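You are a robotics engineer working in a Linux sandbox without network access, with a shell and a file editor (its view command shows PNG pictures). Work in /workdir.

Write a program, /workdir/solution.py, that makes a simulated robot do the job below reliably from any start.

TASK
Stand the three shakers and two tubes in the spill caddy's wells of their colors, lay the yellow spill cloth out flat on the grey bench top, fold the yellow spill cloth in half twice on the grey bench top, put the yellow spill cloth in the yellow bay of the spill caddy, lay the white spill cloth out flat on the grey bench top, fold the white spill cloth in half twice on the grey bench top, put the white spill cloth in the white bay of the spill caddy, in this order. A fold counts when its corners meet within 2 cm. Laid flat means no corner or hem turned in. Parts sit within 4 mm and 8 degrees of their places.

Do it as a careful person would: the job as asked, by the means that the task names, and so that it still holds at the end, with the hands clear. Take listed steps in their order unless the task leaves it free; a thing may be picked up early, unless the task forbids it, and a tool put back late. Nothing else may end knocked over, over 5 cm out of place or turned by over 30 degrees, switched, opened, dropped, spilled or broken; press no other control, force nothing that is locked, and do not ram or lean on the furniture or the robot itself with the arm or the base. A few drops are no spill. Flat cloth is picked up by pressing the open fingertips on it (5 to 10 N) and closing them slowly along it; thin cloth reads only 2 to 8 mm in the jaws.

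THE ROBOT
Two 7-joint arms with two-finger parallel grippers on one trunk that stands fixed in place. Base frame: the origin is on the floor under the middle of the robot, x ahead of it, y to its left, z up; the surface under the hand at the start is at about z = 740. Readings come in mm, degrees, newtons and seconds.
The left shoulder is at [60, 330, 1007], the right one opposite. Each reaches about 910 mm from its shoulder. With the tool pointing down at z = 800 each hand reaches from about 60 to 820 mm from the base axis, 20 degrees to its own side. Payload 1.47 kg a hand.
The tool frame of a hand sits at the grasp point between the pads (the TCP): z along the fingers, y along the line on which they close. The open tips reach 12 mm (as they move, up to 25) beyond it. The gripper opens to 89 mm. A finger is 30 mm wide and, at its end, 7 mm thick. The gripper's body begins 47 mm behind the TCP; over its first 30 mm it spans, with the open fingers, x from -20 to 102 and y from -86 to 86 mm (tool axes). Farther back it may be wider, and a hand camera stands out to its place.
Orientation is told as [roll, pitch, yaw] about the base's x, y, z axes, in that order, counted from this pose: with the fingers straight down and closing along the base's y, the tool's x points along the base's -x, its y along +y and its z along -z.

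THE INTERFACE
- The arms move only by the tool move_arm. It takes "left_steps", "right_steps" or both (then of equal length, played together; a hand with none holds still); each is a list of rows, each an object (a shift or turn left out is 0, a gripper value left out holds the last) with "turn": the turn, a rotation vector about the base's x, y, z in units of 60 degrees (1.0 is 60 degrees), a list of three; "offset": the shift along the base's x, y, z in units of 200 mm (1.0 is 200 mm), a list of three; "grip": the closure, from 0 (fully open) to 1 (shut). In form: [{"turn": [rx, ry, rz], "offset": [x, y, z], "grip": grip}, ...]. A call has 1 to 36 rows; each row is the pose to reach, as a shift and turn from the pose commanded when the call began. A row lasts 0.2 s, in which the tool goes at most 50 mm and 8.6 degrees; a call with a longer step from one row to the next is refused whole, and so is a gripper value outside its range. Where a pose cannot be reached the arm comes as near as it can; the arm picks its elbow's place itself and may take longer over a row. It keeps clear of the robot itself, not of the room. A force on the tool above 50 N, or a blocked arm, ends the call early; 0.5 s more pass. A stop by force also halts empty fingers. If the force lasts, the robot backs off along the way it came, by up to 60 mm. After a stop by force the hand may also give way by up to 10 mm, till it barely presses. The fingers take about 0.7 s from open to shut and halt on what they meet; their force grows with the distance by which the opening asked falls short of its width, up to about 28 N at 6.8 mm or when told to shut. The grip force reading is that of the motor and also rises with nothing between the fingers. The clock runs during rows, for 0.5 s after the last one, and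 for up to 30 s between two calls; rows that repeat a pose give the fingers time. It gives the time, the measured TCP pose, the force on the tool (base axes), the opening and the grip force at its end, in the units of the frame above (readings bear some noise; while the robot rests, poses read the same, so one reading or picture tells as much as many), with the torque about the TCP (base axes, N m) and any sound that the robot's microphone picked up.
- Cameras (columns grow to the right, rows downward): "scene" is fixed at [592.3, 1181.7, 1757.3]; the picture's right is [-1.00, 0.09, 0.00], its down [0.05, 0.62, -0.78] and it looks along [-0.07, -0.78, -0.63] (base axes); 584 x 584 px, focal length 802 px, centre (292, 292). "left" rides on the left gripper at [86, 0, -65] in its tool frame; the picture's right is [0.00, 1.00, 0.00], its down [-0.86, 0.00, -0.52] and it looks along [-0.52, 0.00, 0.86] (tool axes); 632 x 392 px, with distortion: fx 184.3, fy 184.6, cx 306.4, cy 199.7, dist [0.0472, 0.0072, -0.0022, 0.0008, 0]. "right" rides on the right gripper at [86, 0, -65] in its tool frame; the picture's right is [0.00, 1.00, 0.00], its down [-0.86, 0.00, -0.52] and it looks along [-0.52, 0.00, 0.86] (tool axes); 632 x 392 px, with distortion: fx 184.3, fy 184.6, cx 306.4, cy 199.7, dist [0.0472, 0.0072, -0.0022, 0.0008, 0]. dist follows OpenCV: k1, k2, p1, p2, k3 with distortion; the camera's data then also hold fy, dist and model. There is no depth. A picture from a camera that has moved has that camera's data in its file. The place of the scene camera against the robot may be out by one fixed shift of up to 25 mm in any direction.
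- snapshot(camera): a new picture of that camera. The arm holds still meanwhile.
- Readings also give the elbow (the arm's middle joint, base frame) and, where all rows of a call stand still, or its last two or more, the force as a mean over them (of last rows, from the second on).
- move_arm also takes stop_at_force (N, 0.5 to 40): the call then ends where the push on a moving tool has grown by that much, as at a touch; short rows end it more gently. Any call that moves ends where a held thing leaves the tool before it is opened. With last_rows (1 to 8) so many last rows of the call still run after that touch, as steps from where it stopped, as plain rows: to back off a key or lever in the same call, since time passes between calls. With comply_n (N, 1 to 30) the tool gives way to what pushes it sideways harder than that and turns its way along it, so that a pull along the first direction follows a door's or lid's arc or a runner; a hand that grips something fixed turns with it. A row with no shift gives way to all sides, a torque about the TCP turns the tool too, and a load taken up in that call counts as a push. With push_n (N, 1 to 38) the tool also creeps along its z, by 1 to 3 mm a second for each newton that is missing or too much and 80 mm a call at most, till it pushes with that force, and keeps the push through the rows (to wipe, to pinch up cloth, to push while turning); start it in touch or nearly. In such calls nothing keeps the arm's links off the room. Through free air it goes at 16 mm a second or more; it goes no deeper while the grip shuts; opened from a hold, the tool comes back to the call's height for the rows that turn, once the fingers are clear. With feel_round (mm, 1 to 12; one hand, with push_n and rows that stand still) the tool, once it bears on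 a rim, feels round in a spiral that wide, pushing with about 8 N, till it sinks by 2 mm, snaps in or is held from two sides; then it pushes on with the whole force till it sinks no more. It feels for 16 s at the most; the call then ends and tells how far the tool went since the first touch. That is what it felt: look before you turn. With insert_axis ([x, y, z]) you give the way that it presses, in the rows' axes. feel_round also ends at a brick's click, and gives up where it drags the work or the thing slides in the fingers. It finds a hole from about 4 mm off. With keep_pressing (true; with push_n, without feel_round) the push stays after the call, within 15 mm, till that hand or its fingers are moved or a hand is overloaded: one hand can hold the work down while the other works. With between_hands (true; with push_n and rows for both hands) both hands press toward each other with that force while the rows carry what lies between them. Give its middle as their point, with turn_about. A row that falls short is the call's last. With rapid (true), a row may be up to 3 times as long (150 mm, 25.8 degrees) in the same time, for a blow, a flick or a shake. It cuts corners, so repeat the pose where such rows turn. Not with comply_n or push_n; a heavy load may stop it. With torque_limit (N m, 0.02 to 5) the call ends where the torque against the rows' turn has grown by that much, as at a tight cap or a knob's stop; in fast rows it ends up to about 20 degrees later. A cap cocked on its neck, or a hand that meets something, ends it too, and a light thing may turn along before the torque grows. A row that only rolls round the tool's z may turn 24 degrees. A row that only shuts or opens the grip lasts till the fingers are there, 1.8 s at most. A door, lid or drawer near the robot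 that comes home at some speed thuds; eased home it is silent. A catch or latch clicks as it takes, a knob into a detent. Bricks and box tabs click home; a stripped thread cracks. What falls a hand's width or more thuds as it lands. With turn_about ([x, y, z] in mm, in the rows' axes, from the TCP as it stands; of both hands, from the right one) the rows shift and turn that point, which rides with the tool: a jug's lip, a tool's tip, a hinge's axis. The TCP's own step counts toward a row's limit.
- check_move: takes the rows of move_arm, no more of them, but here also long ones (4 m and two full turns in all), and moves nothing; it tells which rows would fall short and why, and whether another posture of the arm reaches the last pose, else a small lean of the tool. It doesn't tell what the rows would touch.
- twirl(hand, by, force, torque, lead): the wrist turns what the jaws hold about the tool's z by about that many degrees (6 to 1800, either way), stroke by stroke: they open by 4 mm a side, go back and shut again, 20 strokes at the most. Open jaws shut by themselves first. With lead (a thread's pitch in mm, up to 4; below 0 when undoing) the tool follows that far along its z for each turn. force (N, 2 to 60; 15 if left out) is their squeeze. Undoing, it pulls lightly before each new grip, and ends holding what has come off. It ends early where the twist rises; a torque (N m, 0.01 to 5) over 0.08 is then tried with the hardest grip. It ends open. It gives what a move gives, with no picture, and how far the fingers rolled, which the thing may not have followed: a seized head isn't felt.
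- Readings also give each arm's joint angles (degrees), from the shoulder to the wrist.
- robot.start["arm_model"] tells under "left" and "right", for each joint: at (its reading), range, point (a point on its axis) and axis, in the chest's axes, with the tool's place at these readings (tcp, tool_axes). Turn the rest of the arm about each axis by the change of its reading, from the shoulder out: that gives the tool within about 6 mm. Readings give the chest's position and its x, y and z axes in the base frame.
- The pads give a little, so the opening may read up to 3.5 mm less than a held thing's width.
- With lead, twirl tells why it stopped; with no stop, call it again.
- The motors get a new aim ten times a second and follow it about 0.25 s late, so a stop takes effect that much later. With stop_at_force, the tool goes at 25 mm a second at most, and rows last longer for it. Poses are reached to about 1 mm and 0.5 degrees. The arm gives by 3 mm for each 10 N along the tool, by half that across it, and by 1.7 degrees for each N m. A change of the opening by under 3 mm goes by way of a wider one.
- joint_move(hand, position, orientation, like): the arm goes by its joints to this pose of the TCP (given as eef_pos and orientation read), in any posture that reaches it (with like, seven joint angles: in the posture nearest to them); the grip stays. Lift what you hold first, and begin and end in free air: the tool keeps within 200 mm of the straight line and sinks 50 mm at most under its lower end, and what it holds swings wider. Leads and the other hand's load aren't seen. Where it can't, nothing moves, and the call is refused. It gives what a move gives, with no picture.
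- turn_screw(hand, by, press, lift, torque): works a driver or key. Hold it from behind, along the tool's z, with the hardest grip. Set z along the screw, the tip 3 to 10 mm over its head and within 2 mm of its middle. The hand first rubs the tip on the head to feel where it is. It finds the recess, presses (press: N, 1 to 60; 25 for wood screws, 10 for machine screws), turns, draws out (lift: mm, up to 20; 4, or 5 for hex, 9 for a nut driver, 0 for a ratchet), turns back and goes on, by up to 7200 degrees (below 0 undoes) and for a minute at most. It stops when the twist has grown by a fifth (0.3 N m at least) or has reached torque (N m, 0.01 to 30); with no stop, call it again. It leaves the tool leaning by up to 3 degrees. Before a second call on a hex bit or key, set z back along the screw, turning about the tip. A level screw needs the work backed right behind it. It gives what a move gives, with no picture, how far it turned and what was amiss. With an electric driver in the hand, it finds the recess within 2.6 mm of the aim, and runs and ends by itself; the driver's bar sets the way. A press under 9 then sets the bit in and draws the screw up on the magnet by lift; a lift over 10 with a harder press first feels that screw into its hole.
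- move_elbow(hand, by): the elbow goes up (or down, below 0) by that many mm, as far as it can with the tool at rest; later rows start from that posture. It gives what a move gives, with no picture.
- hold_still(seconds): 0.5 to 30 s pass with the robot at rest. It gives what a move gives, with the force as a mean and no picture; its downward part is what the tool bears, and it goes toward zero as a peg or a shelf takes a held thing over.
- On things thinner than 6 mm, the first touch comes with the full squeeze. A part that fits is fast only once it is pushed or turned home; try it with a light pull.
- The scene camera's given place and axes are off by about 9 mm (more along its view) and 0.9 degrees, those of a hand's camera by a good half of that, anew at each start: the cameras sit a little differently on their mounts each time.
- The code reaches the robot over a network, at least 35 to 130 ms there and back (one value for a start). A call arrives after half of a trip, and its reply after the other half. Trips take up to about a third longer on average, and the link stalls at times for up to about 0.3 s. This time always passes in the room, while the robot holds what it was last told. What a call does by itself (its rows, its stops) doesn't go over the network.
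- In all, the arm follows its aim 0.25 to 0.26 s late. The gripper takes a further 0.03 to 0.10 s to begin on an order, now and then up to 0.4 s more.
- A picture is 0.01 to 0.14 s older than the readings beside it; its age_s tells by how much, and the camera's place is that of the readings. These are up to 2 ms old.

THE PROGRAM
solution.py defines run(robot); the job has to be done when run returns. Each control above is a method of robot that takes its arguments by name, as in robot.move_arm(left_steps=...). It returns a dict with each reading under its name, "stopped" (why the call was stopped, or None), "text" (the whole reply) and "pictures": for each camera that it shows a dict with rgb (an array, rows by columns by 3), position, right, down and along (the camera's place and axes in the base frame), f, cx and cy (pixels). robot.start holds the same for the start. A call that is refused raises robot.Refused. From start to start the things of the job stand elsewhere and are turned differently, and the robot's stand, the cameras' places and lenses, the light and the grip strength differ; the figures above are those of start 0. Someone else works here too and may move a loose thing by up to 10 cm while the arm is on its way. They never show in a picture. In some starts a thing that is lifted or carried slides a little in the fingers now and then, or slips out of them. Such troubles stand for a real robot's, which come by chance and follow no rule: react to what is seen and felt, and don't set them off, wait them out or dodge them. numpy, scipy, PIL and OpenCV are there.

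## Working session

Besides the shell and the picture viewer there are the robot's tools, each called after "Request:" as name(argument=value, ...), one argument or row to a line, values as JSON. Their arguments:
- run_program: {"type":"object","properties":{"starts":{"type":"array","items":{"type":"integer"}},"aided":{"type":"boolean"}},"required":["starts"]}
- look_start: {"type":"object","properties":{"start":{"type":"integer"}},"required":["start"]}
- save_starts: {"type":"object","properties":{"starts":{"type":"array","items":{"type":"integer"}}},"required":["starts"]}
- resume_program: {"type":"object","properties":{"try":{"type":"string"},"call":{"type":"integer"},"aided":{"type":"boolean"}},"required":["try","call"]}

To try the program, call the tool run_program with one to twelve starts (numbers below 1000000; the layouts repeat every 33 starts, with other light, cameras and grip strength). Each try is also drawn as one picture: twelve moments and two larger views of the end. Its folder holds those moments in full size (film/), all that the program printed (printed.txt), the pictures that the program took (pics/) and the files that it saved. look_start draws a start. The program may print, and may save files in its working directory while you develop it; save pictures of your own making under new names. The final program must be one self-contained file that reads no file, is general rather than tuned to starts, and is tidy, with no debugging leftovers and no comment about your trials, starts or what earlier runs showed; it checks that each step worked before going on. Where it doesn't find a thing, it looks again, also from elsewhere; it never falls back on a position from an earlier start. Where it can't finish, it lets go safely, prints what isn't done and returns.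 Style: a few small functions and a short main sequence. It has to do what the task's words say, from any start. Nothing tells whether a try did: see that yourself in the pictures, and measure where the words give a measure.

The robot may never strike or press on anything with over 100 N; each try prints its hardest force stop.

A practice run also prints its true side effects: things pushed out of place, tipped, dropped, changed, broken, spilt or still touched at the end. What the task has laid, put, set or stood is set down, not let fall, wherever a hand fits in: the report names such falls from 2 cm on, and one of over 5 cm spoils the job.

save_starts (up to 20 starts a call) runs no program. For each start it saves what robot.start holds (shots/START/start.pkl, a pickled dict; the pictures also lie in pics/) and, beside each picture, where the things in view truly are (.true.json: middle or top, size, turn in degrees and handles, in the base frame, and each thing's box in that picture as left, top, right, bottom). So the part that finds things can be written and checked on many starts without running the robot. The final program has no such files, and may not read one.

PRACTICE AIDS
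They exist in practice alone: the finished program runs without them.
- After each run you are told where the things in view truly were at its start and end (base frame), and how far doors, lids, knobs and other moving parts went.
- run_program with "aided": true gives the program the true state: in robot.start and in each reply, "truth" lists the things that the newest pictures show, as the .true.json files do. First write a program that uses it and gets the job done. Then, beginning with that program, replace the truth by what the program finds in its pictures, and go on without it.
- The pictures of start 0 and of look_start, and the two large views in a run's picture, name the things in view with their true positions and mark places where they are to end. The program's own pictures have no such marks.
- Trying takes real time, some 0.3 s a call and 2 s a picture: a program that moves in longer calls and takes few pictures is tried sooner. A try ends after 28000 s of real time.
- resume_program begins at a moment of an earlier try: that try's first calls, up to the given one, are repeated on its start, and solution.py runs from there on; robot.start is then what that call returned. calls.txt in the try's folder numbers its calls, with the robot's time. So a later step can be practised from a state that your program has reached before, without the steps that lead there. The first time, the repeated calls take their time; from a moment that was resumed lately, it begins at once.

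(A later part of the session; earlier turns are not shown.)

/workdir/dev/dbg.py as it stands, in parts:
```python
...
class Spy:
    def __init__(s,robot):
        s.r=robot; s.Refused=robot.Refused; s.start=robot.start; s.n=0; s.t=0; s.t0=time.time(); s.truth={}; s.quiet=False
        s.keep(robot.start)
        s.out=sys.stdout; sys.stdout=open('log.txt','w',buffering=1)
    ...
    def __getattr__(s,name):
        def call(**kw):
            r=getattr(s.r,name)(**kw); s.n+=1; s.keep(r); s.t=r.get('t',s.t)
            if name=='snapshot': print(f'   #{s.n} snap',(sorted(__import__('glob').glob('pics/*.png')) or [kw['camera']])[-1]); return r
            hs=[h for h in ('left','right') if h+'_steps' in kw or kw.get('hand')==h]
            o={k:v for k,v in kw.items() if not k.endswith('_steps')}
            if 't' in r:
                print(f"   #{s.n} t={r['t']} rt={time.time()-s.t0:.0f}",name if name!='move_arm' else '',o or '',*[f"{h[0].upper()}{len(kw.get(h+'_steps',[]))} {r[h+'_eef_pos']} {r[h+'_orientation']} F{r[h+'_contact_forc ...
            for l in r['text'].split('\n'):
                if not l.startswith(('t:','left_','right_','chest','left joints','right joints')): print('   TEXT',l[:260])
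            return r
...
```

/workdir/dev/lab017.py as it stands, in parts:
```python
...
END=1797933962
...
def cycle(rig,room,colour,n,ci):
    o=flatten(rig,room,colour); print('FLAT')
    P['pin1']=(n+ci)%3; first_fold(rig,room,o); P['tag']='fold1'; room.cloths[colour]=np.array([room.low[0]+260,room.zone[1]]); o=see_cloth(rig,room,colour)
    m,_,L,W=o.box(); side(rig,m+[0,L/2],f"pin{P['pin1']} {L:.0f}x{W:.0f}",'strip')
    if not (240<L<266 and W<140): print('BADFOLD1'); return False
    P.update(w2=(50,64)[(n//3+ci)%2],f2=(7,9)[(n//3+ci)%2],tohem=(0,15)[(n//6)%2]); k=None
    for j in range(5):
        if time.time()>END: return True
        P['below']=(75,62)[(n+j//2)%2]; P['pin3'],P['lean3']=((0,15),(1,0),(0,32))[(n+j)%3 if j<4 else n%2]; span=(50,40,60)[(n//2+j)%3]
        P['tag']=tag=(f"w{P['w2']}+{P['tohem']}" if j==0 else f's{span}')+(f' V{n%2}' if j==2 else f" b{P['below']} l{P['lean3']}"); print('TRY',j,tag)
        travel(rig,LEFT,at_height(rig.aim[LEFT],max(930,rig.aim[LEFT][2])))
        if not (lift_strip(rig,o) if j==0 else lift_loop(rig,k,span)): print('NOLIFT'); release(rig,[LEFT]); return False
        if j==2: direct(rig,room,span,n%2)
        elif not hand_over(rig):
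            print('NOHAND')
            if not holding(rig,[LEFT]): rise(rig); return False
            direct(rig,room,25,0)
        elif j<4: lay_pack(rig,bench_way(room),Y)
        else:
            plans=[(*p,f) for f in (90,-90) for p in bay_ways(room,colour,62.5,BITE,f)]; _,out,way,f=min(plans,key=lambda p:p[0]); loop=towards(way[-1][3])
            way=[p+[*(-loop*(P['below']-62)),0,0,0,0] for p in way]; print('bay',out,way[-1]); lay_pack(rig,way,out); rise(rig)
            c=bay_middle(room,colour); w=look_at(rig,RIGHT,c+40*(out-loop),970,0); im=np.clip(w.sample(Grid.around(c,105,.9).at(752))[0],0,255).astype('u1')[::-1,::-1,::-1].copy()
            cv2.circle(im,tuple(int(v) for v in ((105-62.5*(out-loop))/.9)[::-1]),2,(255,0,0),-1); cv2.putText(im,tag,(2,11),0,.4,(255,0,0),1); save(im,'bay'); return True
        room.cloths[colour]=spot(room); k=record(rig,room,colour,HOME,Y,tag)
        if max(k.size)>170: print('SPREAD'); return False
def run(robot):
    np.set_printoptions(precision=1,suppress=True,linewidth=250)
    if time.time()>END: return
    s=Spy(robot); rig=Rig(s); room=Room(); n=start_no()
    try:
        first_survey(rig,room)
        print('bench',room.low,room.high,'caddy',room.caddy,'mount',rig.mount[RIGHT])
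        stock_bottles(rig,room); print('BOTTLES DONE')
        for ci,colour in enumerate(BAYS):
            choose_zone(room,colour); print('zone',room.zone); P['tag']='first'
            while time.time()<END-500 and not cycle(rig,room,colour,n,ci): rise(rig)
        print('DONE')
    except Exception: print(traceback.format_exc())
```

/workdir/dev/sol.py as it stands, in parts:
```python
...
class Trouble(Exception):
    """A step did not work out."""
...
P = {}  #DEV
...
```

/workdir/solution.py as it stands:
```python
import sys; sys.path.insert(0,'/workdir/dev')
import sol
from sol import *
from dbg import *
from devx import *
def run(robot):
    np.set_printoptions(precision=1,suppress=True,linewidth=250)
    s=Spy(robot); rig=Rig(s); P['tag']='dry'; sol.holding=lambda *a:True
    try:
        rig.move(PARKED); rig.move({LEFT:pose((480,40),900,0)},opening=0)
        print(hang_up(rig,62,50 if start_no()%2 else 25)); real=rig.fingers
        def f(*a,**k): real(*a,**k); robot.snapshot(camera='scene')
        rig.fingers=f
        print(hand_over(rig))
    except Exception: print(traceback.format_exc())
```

Request:
run_program(
  starts=[2],
)

```text
start 2: the program ran to its end; ended at 36 s after 20 calls; force stops 0; side effects: none; picture: runs/018_start2/film.png
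truly, at the start (base frame, mm): spill caddy middle [508.0, -347.0, 756.0], turned -49.0 degrees; orange acid neutralizer shaker middle [395.0, -3.0, 787.0], turned -101.0 degrees; blue base neutralizer shaker middle [499.0, 132.0, 787.0], turned 1.0 degrees; purple absorbent shaker middle [615.0, 80.0, 787.0], turned 109.0 degrees; black waste bag tube middle [552.0, -68.0, 780.0], turned 107.0 degrees; green test strip tube middle [854.0, -36.0, 780.0], turned 169.0 degrees; yellow spill cloth middle [725.0, 347.0, 759.0]; grey bench top top [599.0, -98.0, 740.0], turned -90.0 degrees; yellow bay of the spill caddy top [420.0, -383.0, 744.0], turned -49.0 degrees; white spill cloth middle [517.0, 435.0, 761.0]; white bay of the spill caddy top [556.0, -265.0, 744.0], turned -49.0 degrees
truly, at the end (base frame, mm): spill caddy middle [508.0, -347.0, 756.0], turned -49.0 degrees; orange acid neutralizer shaker middle [395.0, -3.0, 787.0], turned -101.0 degrees; blue base neutralizer shaker middle [499.0, 132.0, 787.0], turned 1.0 degrees; purple absorbent shaker middle [615.0, 80.0, 787.0], turned 109.0 degrees; black waste bag tube middle [552.0, -68.0, 780.0], turned 107.0 degrees; green test strip tube middle [854.0, -36.0, 780.0], turned 169.0 degrees; yellow spill cloth middle [725.0, 347.0, 759.0]; grey bench top top [599.0, -98.0, 740.0], turned -90.0 degrees; yellow bay of the spill caddy top [420.0, -383.0, 744.0], turned -49.0 degrees; white spill cloth middle [517.0, 435.0, 761.0]; white bay of the spill caddy top [556.0, -265.0, 744.0], turned -49.0 degrees; folded teal scrub top middle [428.0, 688.0, 769.0], turned -89.0 degrees; folded teal scrub top middle [435.0, 691.0, 749.0], turned -91.0 degrees
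```

```bash
cd /workdir; ls -d runs/01[78]*; for d in runs/01[78]*; do stat -c '%y %n' $d/solution.py $d/log.txt $d/pics/*scene.png | cut -c12-19,36-; done; cut -c1-230 runs/017*/log.txt
```

```text
runs/017_start1
runs/018_start2
09:22:10 runs/017_start1/solution.py
09:22:53 runs/017_start1/log.txt
00:00:00 runs/017_start1/pics/000_scene.png
00:00:00 runs/017_start1/pics/018_scene.png
00:00:00 runs/017_start1/pics/021_scene.png
09:23:41 runs/018_start2/solution.py
09:24:21 runs/018_start2/log.txt
00:00:00 runs/018_start2/pics/000_scene.png
00:00:00 runs/018_start2/pics/018_scene.png
00:00:00 runs/018_start2/pics/021_scene.png
   #1 t=2.4 rt=2   L9 [475.4, 192.3, 1047.6] [-0.1, 0.0, 67.5] F[-0.3, 0.3, 0.2] w88.8 g0.0 J[-1, -9, 18, 113, 3, 76, -96] E[68, 311, 1305] R9 [419.2, -347.5, 1057.4] [0.2, 0.0, 67.7] F[0.3, -0.4, 0.5] w88.7 g0.0 J[-47, -29, 34, 1
   #2 t=3.4 rt=3 move_elbow {'hand': 'right', 'by': 150} R0 [419.2, -347.4, 1057.7] [0.1, 0.0, 67.5] F[0.3, 0.1, 0.2] w88.7 g0.1 J[-41, -28, 30, 124, 14, 80, 96] E[6, -248, 1286]
   TEXT right hand out of reach, approached as far as the arm can: row 1
   #3 t=5.8 rt=5   L9 [428.8, 297.4, 1036.6] [0.0, 0.3, 135.1] F[0.7, 0.3, -0.6] w88.8 g0.0 J[-12, -22, 14, 127, 6, 75, -45] E[0, 306, 1297] R9 [407.6, -361.7, 1040.1] [0.0, -0.1, 135.2] F[-1.0, 0.3, 0.1] w88.7 g0.0 J[-26, -27, 17
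   #4 t=7.6 rt=7   L6 [400.4, 371.3, 1032.2] [0.1, 0.2, -179.8] F[0.3, 0.3, -0.1] w88.8 g0.1 J[-24, -28, 14, 132, 7, 75, -13] E[-16, 278, 1289] R6 [399.4, -369.7, 1029.4] [0.0, -0.1, 179.8] F[-0.9, -0.4, -0.3] w88.7 g0.1 J[-18, -2
   #5 t=10.8 rt=10   L9 [479.0, 40.4, 898.4] [0.0, -0.2, -179.9] F[0.5, -0.7, -1.3] w0.0 g22.6 J[-5, 16, 42, 114, -12, 55, 44] E[176, 305, 1276]
   #6 t=15.1 rt=14   L15 [568.5, 89.3, 1063.0] [0.1, -0.3, -140.6] F[0.2, 0.3, 0.5] w0.0 g23.0 J[-4, 21, 38, 79, -12, 85, 72] E[203, 306, 1264]
True
   #7 t=19.5 rt=19   R18 [458.8, -0.2, 1010.3] [2.5, 84.9, -138.0] F[0.3, -0.7, 0.7] w88.7 g0.1 J[93, 25, -58, 154, -4, -74, 22] E[97, -177, 1261]
   #8 t=20.8 rt=20 move_elbow {'hand': 'right', 'by': 150} R0 [459.1, -0.6, 1010.2] [2.7, 85.0, -137.8] F[0.7, 0.9, -0.4] w88.7 g0.2 J[69, 17, -31, 155, -2, -74, 9] E[129, -221, 1273]
   TEXT right hand out of reach, approached as far as the arm can: row 1
   #9 t=22.2 rt=22   R4 [455.5, -2.2, 915.8] [0.1, 70.1, -140.5] F[-0.1, -0.2, 0.1] w88.7 g0.0 J[66, 23, -29, 155, -4, -66, 12] E[144, -196, 1258]
   #10 snap pics/013_right.png
   #11 t=23.5 rt=25   R3 [459.1, 1.3, 1013.4] [1.1, 84.8, -139.1] F[-0.7, 0.2, -0.5] w88.7 g0.0 J[66, 15, -29, 154, -2, -73, 8] E[134, -225, 1276]
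   #12 t=25.7 rt=27   R8 [523.2, 53.3, 1007.5] [1.4, 84.9, -138.8] F[-0.6, -0.2, -1.2] w88.7 g0.1 J[65, 27, -29, 138, -3, -67, 13] E[155, -185, 1250]
   #13 t=28.9 rt=30   R7 [523.3, 53.2, 1007.3] [-2.7, 85.2, -142.9] F[-0.9, 0.5, 0.0] w0.0 g22.7 J[65, 27, -29, 138, -3, -67, 14] E[157, -183, 1249]
CLAMP 0.0 0.0 [-0.1 -0.4 -0.4] [-0.9  0.5  0. ]
   #14 snap pics/019_right.png
   #15 t=30.4 rt=33   L1 [568.5, 89.1, 1063.0] [0.1, -0.3, -140.6] F[-0.8, 0.1, 0.3] w44.2 g0.0 J[-4, 21, 38, 79, -12, 85, 72] E[203, 306, 1264]
   #16 t=33.4 rt=37   L12 [398.3, 368.7, 1031.1] [0.3, 0.2, -180.0] F[-0.6, 0.2, 0.8] w44.7 g0.1 J[-23, -28, 13, 132, 7, 75, -13] E[-20, 284, 1292]
   #17 t=37.0 rt=40   R14 [524.4, 53.3, 980.1] [0.3, 0.1, -140.6] F[-0.2, 0.0, 0.3] w0.0 g23.0 J[22, 28, 23, 80, -11, 74, 7] E[218, -242, 1246]
   #18 snap pics/025_right.png
True
```

View /workdir/runs/017_start1/pics/018_scene.png

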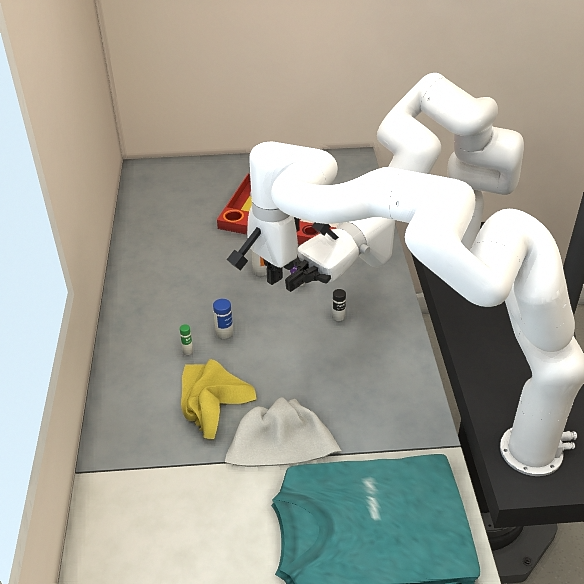

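View /workdir/runs/017_start1/pics/019_right.png

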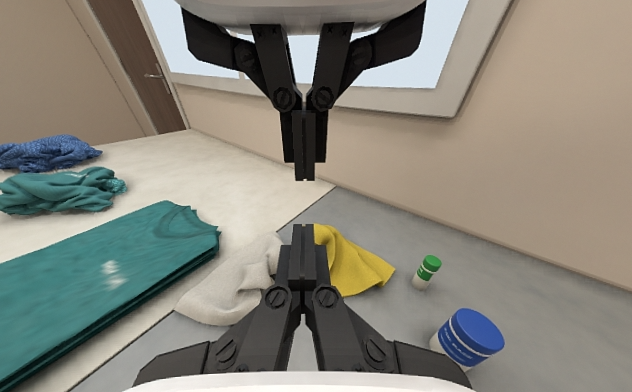

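```bash
cd /workdir; python3 - <<'E'
import time,re
s=open('dev/lab017.py').read()
s=re.sub(r"END=\d+",f"END={time.time()+42*60:.0f}",s)
s=s.replace("s=Spy(robot); rig","s=Spy(robot); s.stop=END+200; rig")
s=s.replace("            print('NOHAND')\n","            print('NOHAND'); P['no']=P.get('no',0)+1\n            if P['no']>2: raise Trouble('no handover')\n")
open('solution.py','w').write(s)
d=open('dev/dbg.py').read()
if 's.stop' not in d:
    d=d.replace("s.quiet=False","s.quiet=False; s.stop=1e12").replace("        def call(**kw):\n","        def call(**kw):\n            if time.time()>s.stop: raise KeyError('time is up')\n")
    open('dev/dbg.py','w').write(d)
E
cp solution.py dev/lab019.py; python3 -c "import solution"
```

```text
(no output)
```

Request:
run_program(
  starts=[136,137,138,139,140,141,142,143,144,145,146,147],
)

```text
start 136: the program ran to its end; ended at 954 s after 443 calls; force stops 0; side effects: none; picture: runs/019_start136/film.png
truly, at the start (base frame, mm): spill caddy middle [653.0, -388.0, 756.0], turned -117.0 degrees; orange acid neutralizer shaker middle [685.0, 158.0, 787.0], turned 5.0 degrees; blue base neutralizer shaker middle [450.0, -45.0, 787.0], turned 22.0 degrees; purple absorbent shaker middle [773.0, 19.0, 787.0], turned -150.0 degrees; black waste bag tube middle [602.0, 104.0, 780.0], turned 6.0 degrees; green test strip tube middle [621.0, -121.0, 780.0], turned -99.0 degrees; yellow spill cloth middle [775.0, 297.0, 759.0]; grey bench top top [649.0, -148.0, 740.0], turned -90.0 degrees; yellow bay of the spill caddy top [587.0, -321.0, 744.0], turned -117.0 degrees; white spill cloth middle [574.0, 363.0, 759.0]; white bay of the spill caddy top [747.0, -403.0, 744.0], turned -117.0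 degrees
truly, at the end (base frame, mm): spill caddy middle [657.0, -380.0, 756.0], turned -118.0 degrees; orange acid neutralizer shaker middle [486.0, -393.0, 791.0], turned -44.0 degrees; blue base neutralizer shaker middle [555.0, -430.0, 791.0], turned -27.0 degrees; purple absorbent shaker middle [623.0, -467.0, 791.0], turned 153.0 degrees; black waste bag tube middle [686.0, -501.0, 784.0], turned -49.0 degrees; green test strip tube middle [742.0, -530.0, 784.0], turned -137.0 degrees; yellow spill cloth middle [594.0, -289.0, 764.0]; grey bench top top [649.0, -148.0, 740.0], turned -90.0 degrees; yellow bay of the spill caddy top [592.0, -311.0, 744.0], turned -118.0 degrees; white spill cloth middle [574.0, 363.0, 759.0]; white bay of the spill caddy top [751.0, -396.0, 744.0], turned -118.0 degrees; folded teal scrub top middle [478.0, 638.0, 769.0], turned -89.0 degrees

start 137: the program ran to its end; ended at 1050 s after 467 calls; force stops 0; side effects: none; picture: runs/019_start137/film.png
truly, at the start (base frame, mm): spill caddy middle [585.0, -320.0, 756.0], turned 82.0 degrees; orange acid neutralizer shaker middle [615.0, 159.0, 787.0], turned 157.0 degrees; blue base neutralizer shaker middle [678.0, -100.0, 787.0], turned -34.0 degrees; purple absorbent shaker middle [626.0, 256.0, 787.0], turned -139.0 degrees; black waste bag tube middle [755.0, 1.0, 780.0], turned 16.0 degrees; green test strip tube middle [588.0, -23.0, 780.0], turned 173.0 degrees; yellow spill cloth middle [726.0, 347.0, 759.0]; grey bench top top [599.0, -98.0, 740.0], turned -90.0 degrees; yellow bay of the spill caddy top [670.0, -363.0, 744.0], turned 82.0 degrees; white spill cloth middle [576.0, 438.0, 758.0]; white bay of the spill caddy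 top [491.0, -337.0, 744.0], turned 82.0 degrees
truly, at the end (base frame, mm): spill caddy middle [583.0, -320.0, 756.0], turned 82.0 degrees; orange acid neutralizer shaker middle [738.0, -250.0, 791.0], turned 123.0 degrees; blue base neutralizer shaker middle [662.0, -238.0, 791.0], turned -46.0 degrees; purple absorbent shaker middle [585.0, -228.0, 791.0], turned 171.0 degrees; black waste bag tube middle [514.0, -218.0, 784.0], turned 5.0 degrees; green test strip tube middle [452.0, -209.0, 784.0], turned 99.0 degrees; yellow spill cloth middle [401.0, 50.0, 753.0]; grey bench top top [599.0, -98.0, 740.0], turned -90.0 degrees; white spill cloth middle [576.0, 438.0, 758.0]; white bay of the spill caddy top [490.0, -337.0, 744.0], turned 82.0 degrees

start 138: the program ran to its end; ended at 1196 s after 537 calls; force stops 0; side effects: none; picture: runs/019_start138/film.png
truly, at the start (base frame, mm): spill caddy middle [492.0, -534.0, 756.0], turned -22.0 degrees; orange acid neutralizer shaker middle [662.0, -101.0, 787.0], turned 173.0 degrees; blue base neutralizer shaker middle [630.0, -272.0, 787.0], turned -66.0 degrees; purple absorbent shaker middle [669.0, 65.0, 787.0], turned 121.0 degrees; black waste bag tube middle [705.0, -175.0, 780.0], turned 133.0 degrees; green test strip tube middle [689.0, -228.0, 780.0], turned -93.0 degrees; yellow spill cloth middle [776.0, 147.0, 759.0]; grey bench top top [649.0, -298.0, 740.0], turned -90.0 degrees; yellow bay of the spill caddy top [431.0, -606.0, 744.0], turned -22.0 degrees; white spill cloth middle [626.0, 238.0, 758.0]; white bay of the spill caddy top [497.0, -439.0, 744.0], turned -22.0 degrees
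truly, at the end (base frame, mm): spill caddy middle [492.0, -534.0, 756.0], turned -22.0 degrees; orange acid neutralizer shaker middle [524.0, -701.0, 791.0], turned 109.0 degrees; blue base neutralizer shaker middle [553.0, -628.0, 791.0], turned -104.0 degrees; purple absorbent shaker middle [582.0, -556.0, 791.0], turned 1.0 degrees; black waste bag tube middle [607.0, -491.0, 784.0], turned 147.0 degrees; green test strip tube middle [631.0, -431.0, 784.0], turned 8.0 degrees; yellow spill cloth middle [454.0, 40.0, 754.0]; grey bench top top [649.0, -298.0, 740.0], turned -90.0 degrees; yellow bay of the spill caddy top [431.0, -606.0, 744.0], turned -22.0 degrees; white spill cloth middle [626.0, 238.0, 757.0]; white bay of the spill caddy top [497.0, -439.0, 744.0], turned -22.0 degrees; folded teal scrub top middle [478.0, 488.0, 769.0], turned -89.0 degrees

start 139: the program ran to its end; ended at 1160 s after 525 calls; force stops 0; side effects: none; picture: runs/019_start139/film.png
truly, at the start (base frame, mm): spill caddy middle [504.0, -447.0, 756.0], turned 91.0 degrees; orange acid neutralizer shaker middle [457.0, -48.0, 787.0], turned 28.0 degrees; blue base neutralizer shaker middle [611.0, -56.0, 787.0], turned 123.0 degrees; purple absorbent shaker middle [712.0, -29.0, 787.0], turned 88.0 degrees; black waste bag tube middle [628.0, -263.0, 780.0], turned -69.0 degrees; green test strip tube middle [623.0, -182.0, 780.0], turned 87.0 degrees; yellow spill cloth middle [776.0, 297.0, 759.0]; grey bench top top [649.0, -148.0, 740.0], turned -90.0 degrees; yellow bay of the spill caddy top [594.0, -476.0, 744.0], turned 91.0 degrees; white spill cloth middle [572.0, 371.0, 759.0]; white bay of the spill caddy top [414.0, -478.0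, 744.0], turned 91.0 degrees
truly, at the end (base frame, mm): spill caddy middle [501.0, -446.0, 756.0], turned 91.0 degrees; orange acid neutralizer shaker middle [643.0, -351.0, 791.0], turned -40.0 degrees; blue base neutralizer shaker middle [565.0, -352.0, 791.0], turned 95.0 degrees; purple absorbent shaker middle [487.0, -354.0, 791.0], turned 60.0 degrees; black waste bag tube middle [417.0, -355.0, 784.0], turned -140.0 degrees; green test strip tube middle [353.0, -356.0, 784.0], turned 67.0 degrees; yellow spill cloth middle [449.0, 64.0, 753.0]; grey bench top top [649.0, -148.0, 740.0], turned -90.0 degrees; yellow bay of the spill caddy top [592.0, -474.0, 744.0], turned 91.0 degrees; white spill cloth middle [572.0, 371.0, 759.0]; white bay of the spill caddy top [412.0, -477.0, 744.0], turned 91.0 degrees

start 140: the program ran to its end; ended at 1204 s after 525 calls; force stops 0; side effects: none; picture: runs/019_start140/film.png
truly, at the start (base frame, mm): spill caddy middle [523.0, -389.0, 756.0], turned 68.0 degrees; orange acid neutralizer shaker middle [439.0, 24.0, 787.0], turned 130.0 degrees; blue base neutralizer shaker middle [532.0, 110.0, 787.0], turned 14.0 degrees; purple absorbent shaker middle [777.0, -4.0, 787.0], turned -34.0 degrees; black waste bag tube middle [629.0, 130.0, 780.0], turned -81.0 degrees; green test strip tube middle [544.0, -129.0, 780.0], turned -75.0 degrees; yellow spill cloth middle [725.0, 347.0, 759.0]; grey bench top top [599.0, -98.0, 740.0], turned -90.0 degrees; yellow bay of the spill caddy top [595.0, -450.0, 744.0], turned 68.0 degrees; white spill cloth middle [509.0, 438.0, 758.0]; white bay of the spill caddy top [429.0, -383.0, 744.0], turned 68.0 degrees; folded teal scrub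 top middle [428.0, 688.0, 769.0], turned -89.0 degrees
truly, at the end (base frame, mm): spill caddy middle [523.0, -389.0, 756.0], turned 68.0 degrees; orange acid neutralizer shaker middle [690.0, -358.0, 791.0], turned 85.0 degrees; blue base neutralizer shaker middle [618.0, -328.0, 791.0], turned -28.0 degrees; purple absorbent shaker middle [546.0, -299.0, 791.0], turned -85.0 degrees; black waste bag tube middle [482.0, -273.0, 784.0], turned -112.0 degrees; green test strip tube middle [422.0, -249.0, 784.0], turned -84.0 degrees; yellow spill cloth middle [475.0, 21.0, 746.0]; grey bench top top [599.0, -98.0, 740.0], turned -90.0 degrees; yellow bay of the spill caddy top [595.0, -450.0, 744.0], turned 68.0 degrees; white spill cloth middle [509.0, 438.0, 758.0]; white bay of the spill caddy top [428.0, -383.0, 744.0], turned 68.0 degrees

start 141: the program ran to its end; ended at 1234 s after 545 calls; force stops 0; side effects: none; picture: runs/019_start141/film.png
truly, at the start (base frame, mm): spill caddy middle [444.0, -239.0, 756.0], turned -20.0 degrees; orange acid neutralizer shaker middle [726.0, -111.0, 787.0], turned -172.0 degrees; blue base neutralizer shaker middle [814.0, -157.0, 787.0], turned 173.0 degrees; purple absorbent shaker middle [701.0, 121.0, 787.0], turned -4.0 degrees; black waste bag tube middle [581.0, 146.0, 780.0], turned -168.0 degrees; green test strip tube middle [670.0, 14.0, 780.0], turned 179.0 degrees; yellow spill cloth middle [726.0, 248.0, 759.0]; grey bench top top [599.0, -198.0, 740.0], turned -90.0 degrees; yellow bay of the spill caddy top [385.0, -312.0, 744.0], turned -20.0 degrees; white spill cloth middle [576.0, 338.0, 758.0]; white bay of the spill caddy top [448.0, -144.0, 744.0], turned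 -20.0 degrees
truly, at the end (base frame, mm): spill caddy middle [443.0, -239.0, 756.0], turned -20.0 degrees; orange acid neutralizer shaker middle [479.0, -406.0, 791.0], turned 160.0 degrees; blue base neutralizer shaker middle [507.0, -334.0, 791.0], turned 69.0 degrees; purple absorbent shaker middle [534.0, -259.0, 791.0], turned -144.0 degrees; black waste bag tube middle [557.0, -195.0, 784.0], turned 165.0 degrees; green test strip tube middle [580.0, -135.0, 784.0], turned -175.0 degrees; yellow spill cloth middle [453.0, 117.0, 748.0]; grey bench top top [599.0, -198.0, 740.0], turned -90.0 degrees; yellow bay of the spill caddy top [384.0, -313.0, 744.0], turned -20.0 degrees; white spill cloth middle [577.0, 338.0, 757.0]; white bay of the spill caddy top [446.0, -145.0, 744.0], turned -20.0 degrees; folded teal scrub top middle [428.0, 588.0, 769.0], turned -89.0 degrees

start 142: the program ran to its end; ended at 1223 s after 551 calls; force stops 0; side effects: spill cloth yellow is still touched; picture: runs/019_start142/film.png
truly, at the start (base frame, mm): spill caddy middle [609.0, -367.0, 756.0], turned -80.0 degrees; orange acid neutralizer shaker middle [620.0, 140.0, 787.0], turned 42.0 degrees; blue base neutralizer shaker middle [602.0, -58.0, 787.0], turned -74.0 degrees; purple absorbent shaker middle [814.0, 29.0, 787.0], turned -114.0 degrees; black waste bag tube middle [533.0, -77.0, 780.0], turned -163.0 degrees; green test strip tube middle [465.0, -130.0, 780.0], turned -110.0 degrees; yellow spill cloth middle [725.0, 247.0, 759.0]; grey bench top top [599.0, -198.0, 740.0], turned -90.0 degrees; yellow bay of the spill caddy top [515.0, -353.0, 744.0], turned -80.0 degrees; white spill cloth middle [576.0, 338.0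, 758.0]; white bay of the spill caddy top [693.0, -321.0, 744.0], turned -80.0 degrees
truly, at the end (base frame, mm): spill caddy middle [609.0, -367.0, 756.0], turned -80.0 degrees; orange acid neutralizer shaker middle [483.0, -482.0, 791.0], turned -18.0 degrees; blue base neutralizer shaker middle [560.0, -469.0, 791.0], turned -115.0 degrees; purple absorbent shaker middle [637.0, -454.0, 791.0], turned -146.0 degrees; black waste bag tube middle [705.0, -443.0, 784.0], turned 9.0 degrees; green test strip tube middle [769.0, -432.0, 784.0], turned -129.0 degrees; yellow spill cloth middle [456.0, 23.0, 748.0]; grey bench top top [599.0, -198.0, 740.0], turned -90.0 degrees; yellow bay of the spill caddy top [515.0, -353.0, 744.0], turned -80.0 degrees; white spill cloth middle [576.0, 338.0, 758.0]; white bay of the spill caddy top [692.0, -321.0, 744.0], turned -80.0 degrees

start 143: the program ran to its end; ended at 1133 s after 500 calls; force stops 0; side effects: none; picture: runs/019_start143/film.png
truly, at the start (base frame, mm): spill caddy middle [563.0, -393.0, 756.0], turned 108.0 degrees; orange acid neutralizer shaker middle [486.0, -121.0, 787.0], turned -73.0 degrees; blue base neutralizer shaker middle [638.0, -21.0, 787.0], turned -53.0 degrees; purple absorbent shaker middle [704.0, 220.0, 787.0], turned -114.0 degrees; black waste bag tube middle [674.0, 107.0, 780.0], turned 53.0 degrees; green test strip tube middle [551.0, -23.0, 780.0], turned -126.0 degrees; yellow spill cloth middle [726.0, 348.0, 760.0]; grey bench top top [599.0, -98.0, 740.0], turned -90.0 degrees; yellow bay of the spill caddy top [657.0, -394.0, 744.0], turned 108.0 degrees; white spill cloth middle [576.0, 438.0, 758.0]; white bay of the spill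 caddy top [486.0, -450.0, 744.0], turned 108.0 degrees
truly, at the end (base frame, mm): spill caddy middle [563.0, -393.0, 756.0], turned 108.0 degrees; orange acid neutralizer shaker middle [670.0, -261.0, 791.0], turned -93.0 degrees; blue base neutralizer shaker middle [596.0, -285.0, 791.0], turned -76.0 degrees; purple absorbent shaker middle [523.0, -310.0, 791.0], turned -137.0 degrees; black waste bag tube middle [455.0, -331.0, 784.0], turned 17.0 degrees; green test strip tube middle [394.0, -351.0, 784.0], turned 78.0 degrees; yellow spill cloth middle [405.0, 32.0, 752.0]; grey bench top top [599.0, -98.0, 740.0], turned -90.0 degrees; yellow bay of the spill caddy top [657.0, -394.0, 744.0], turned 108.0 degrees; white spill cloth middle [576.0, 438.0, 758.0]; white bay of the spill caddy top [486.0, -450.0, 744.0], turned 108.0 degrees

start 144: the program ran to its end; ended at 1117 s after 507 calls; force stops 0; side effects: none; picture: runs/019_start144/film.png
truly, at the start (base frame, mm): spill caddy middle [491.0, -575.0, 756.0], turned 123.0 degrees; orange acid neutralizer shaker middle [709.0, -32.0, 787.0], turned -109.0 degrees; blue base neutralizer shaker middle [505.0, -120.0, 787.0], turned 57.0 degrees; purple absorbent shaker middle [685.0, -194.0, 787.0], turned 55.0 degrees; black waste bag tube middle [542.0, -320.0, 780.0], turned 15.0 degrees; green test strip tube middle [691.0, -105.0, 780.0], turned 75.0 degrees; yellow spill cloth middle [726.0, 197.0, 759.0]; grey bench top top [599.0, -248.0, 740.0], turned -90.0 degrees; yellow bay of the spill caddy top [583.0, -551.0, 744.0], turned 123.0 degrees; white spill cloth middle [529.0, 247.0, 758.0]; white bay of the spill caddy top [431.0, -648.0, 744.0], turned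 123.0 degrees
truly, at the end (base frame, mm): spill caddy middle [499.0, -584.0, 756.0], turned 122.0 degrees; orange acid neutralizer shaker middle [572.0, -430.0, 791.0], turned -113.0 degrees; blue base neutralizer shaker middle [506.0, -470.0, 791.0], turned 12.0 degrees; purple absorbent shaker middle [439.0, -512.0, 791.0], turned 17.0 degrees; black waste bag tube middle [380.0, -548.0, 784.0], turned -21.0 degrees; green test strip tube middle [326.0, -583.0, 784.0], turned 161.0 degrees; yellow spill cloth middle [587.0, -579.0, 760.0]; grey bench top top [599.0, -248.0, 740.0], turned -90.0 degrees; yellow bay of the spill caddy top [591.0, -562.0, 744.0], turned 122.0 degrees; white spill cloth middle [417.0, 12.0, 751.0]; white bay of the spill caddy top [438.0, -657.0, 744.0], turned 122.0 degrees

start 145: the program ran to its end; ended at 367 s after 185 calls; force stops 0; side effects: spill cloth yellow is still touched; picture: runs/019_start145/film.png
truly, at the start (base frame, mm): spill caddy middle [470.0, -356.0, 756.0], turned 113.0 degrees; orange acid neutralizer shaker middle [502.0, 86.0, 787.0], turned -63.0 degrees; blue base neutralizer shaker middle [815.0, -34.0, 787.0], turned -26.0 degrees; purple absorbent shaker middle [529.0, -29.0, 787.0], turned -75.0 degrees; black waste bag tube middle [722.0, -66.0, 780.0], turned -99.0 degrees; green test strip tube middle [446.0, -139.0, 780.0], turned -15.0 degrees; yellow spill cloth middle [726.0, 347.0, 759.0]; grey bench top top [599.0, -98.0, 740.0], turned -90.0 degrees; yellow bay of the spill caddy top [564.0, -349.0, 744.0], turned 113.0 degrees; white spill cloth middle [527.0, 409.0, 758.0]; white bay of the spill caddy top [398.0, -418.0, 744.0], turned 113.0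 degrees
truly, at the end (base frame, mm): spill caddy middle [469.0, -356.0, 756.0], turned 113.0 degrees; orange acid neutralizer shaker middle [566.0, -216.0, 791.0], turned -93.0 degrees; blue base neutralizer shaker middle [494.0, -246.0, 791.0], turned -37.0 degrees; purple absorbent shaker middle [422.0, -276.0, 791.0], turned -114.0 degrees; black waste bag tube middle [358.0, -303.0, 784.0], turned -56.0 degrees; green test strip tube middle [298.0, -327.0, 784.0], turned 6.0 degrees; yellow spill cloth middle [222.0, 530.0, 896.0]; grey bench top top [599.0, -98.0, 740.0], turned -90.0 degrees; yellow bay of the spill caddy top [564.0, -349.0, 744.0], turned 113.0 degrees; white spill cloth middle [527.0, 409.0, 758.0]; white bay of the spill caddy top [397.0, -418.0, 744.0], turned 113.0 degrees; folded teal scrub top middle [429.0, 688.0, 769.0], turned -89.0 degrees; folded teal scrub top middle [436.0, 691.0, 749.0], turned -91.0 degrees

start 146: the program ran to its end; ended at 1078 s after 488 calls; force stops 0; side effects: none; picture: runs/019_start146/film.png
truly, at the start (base frame, mm): spill caddy middle [475.0, -445.0, 756.0], turned -118.0 degrees; orange acid neutralizer shaker middle [795.0, 17.0, 787.0], turned 79.0 degrees; blue base neutralizer shaker middle [569.0, 85.0, 787.0], turned 65.0 degrees; purple absorbent shaker middle [519.0, -94.0, 787.0], turned 104.0 degrees; black waste bag tube middle [716.0, -119.0, 780.0], turned -29.0 degrees; green test strip tube middle [550.0, -191.0, 780.0], turned -64.0 degrees; yellow spill cloth middle [725.0, 247.0, 759.0]; grey bench top top [599.0, -198.0, 740.0], turned -90.0 degrees; yellow bay of the spill caddy top [410.0, -376.0, 744.0], turned -118.0 degrees; white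 spill cloth middle [576.0, 338.0, 758.0]; white bay of the spill caddy top [569.0, -461.0, 744.0], turned -118.0 degrees
truly, at the end (base frame, mm): spill caddy middle [475.0, -445.0, 756.0], turned -118.0 degrees; orange acid neutralizer shaker middle [304.0, -458.0, 791.0], turned 86.0 degrees; blue base neutralizer shaker middle [374.0, -495.0, 791.0], turned -2.0 degrees; purple absorbent shaker middle [442.0, -531.0, 791.0], turned 53.0 degrees; black waste bag tube middle [503.0, -565.0, 784.0], turned -60.0 degrees; green test strip tube middle [560.0, -595.0, 784.0], turned -62.0 degrees; yellow spill cloth middle [394.0, 25.0, 755.0]; grey bench top top [599.0, -198.0, 740.0], turned -90.0 degrees; yellow bay of the spill caddy top [410.0, -376.0, 744.0], turned -118.0 degrees; white spill cloth middle [576.0, 338.0, 758.0]; white bay of the spill caddy top [569.0, -461.0, 744.0], turned -118.0 degrees

start 147: the program ran to its end; ended at 1245 s after 556 calls; force stops 0; side effects: none; picture: runs/019_start147/film.png
truly, at the start (base frame, mm): spill caddy middle [416.0, -347.0, 756.0], turned 156.0 degrees; orange acid neutralizer shaker middle [724.0, -44.0, 787.0], turned -87.0 degrees; blue base neutralizer shaker middle [428.0, -68.0, 787.0], turned 108.0 degrees; purple absorbent shaker middle [564.0, 50.0, 787.0], turned -85.0 degrees; black waste bag tube middle [527.0, 171.0, 780.0], turned 138.0 degrees; green test strip tube middle [726.0, -132.0, 780.0], turned 29.0 degrees; yellow spill cloth middle [726.0, 347.0, 759.0]; grey bench top top [599.0, -98.0, 740.0], turned -90.0 degrees; yellow bay of the spill caddy top [480.0, -277.0, 744.0], turned 156.0 degrees; white spill cloth middle [576.0, 438.0, 758.0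]; white bay of the spill caddy top [407.0, -441.0, 744.0], turned 156.0 degrees
truly, at the end (base frame, mm): spill caddy middle [413.0, -346.0, 756.0], turned 155.0 degrees; orange acid neutralizer shaker middle [390.0, -177.0, 791.0], turned -70.0 degrees; blue base neutralizer shaker middle [357.0, -247.0, 791.0], turned 87.0 degrees; purple absorbent shaker middle [325.0, -318.0, 791.0], turned -64.0 degrees; black waste bag tube middle [296.0, -381.0, 784.0], turned 128.0 degrees; green test strip tube middle [268.0, -440.0, 784.0], turned 75.0 degrees; yellow spill cloth middle [402.0, 16.0, 758.0]; grey bench top top [599.0, -98.0, 740.0], turned -90.0 degrees; yellow bay of the spill caddy top [478.0, -277.0, 744.0], turned 155.0 degrees; white spill cloth middle [576.0, 438.0, 758.0]; white bay of the spill caddy top [403.0, -440.0, 744.0], turned 155.0 degrees
```

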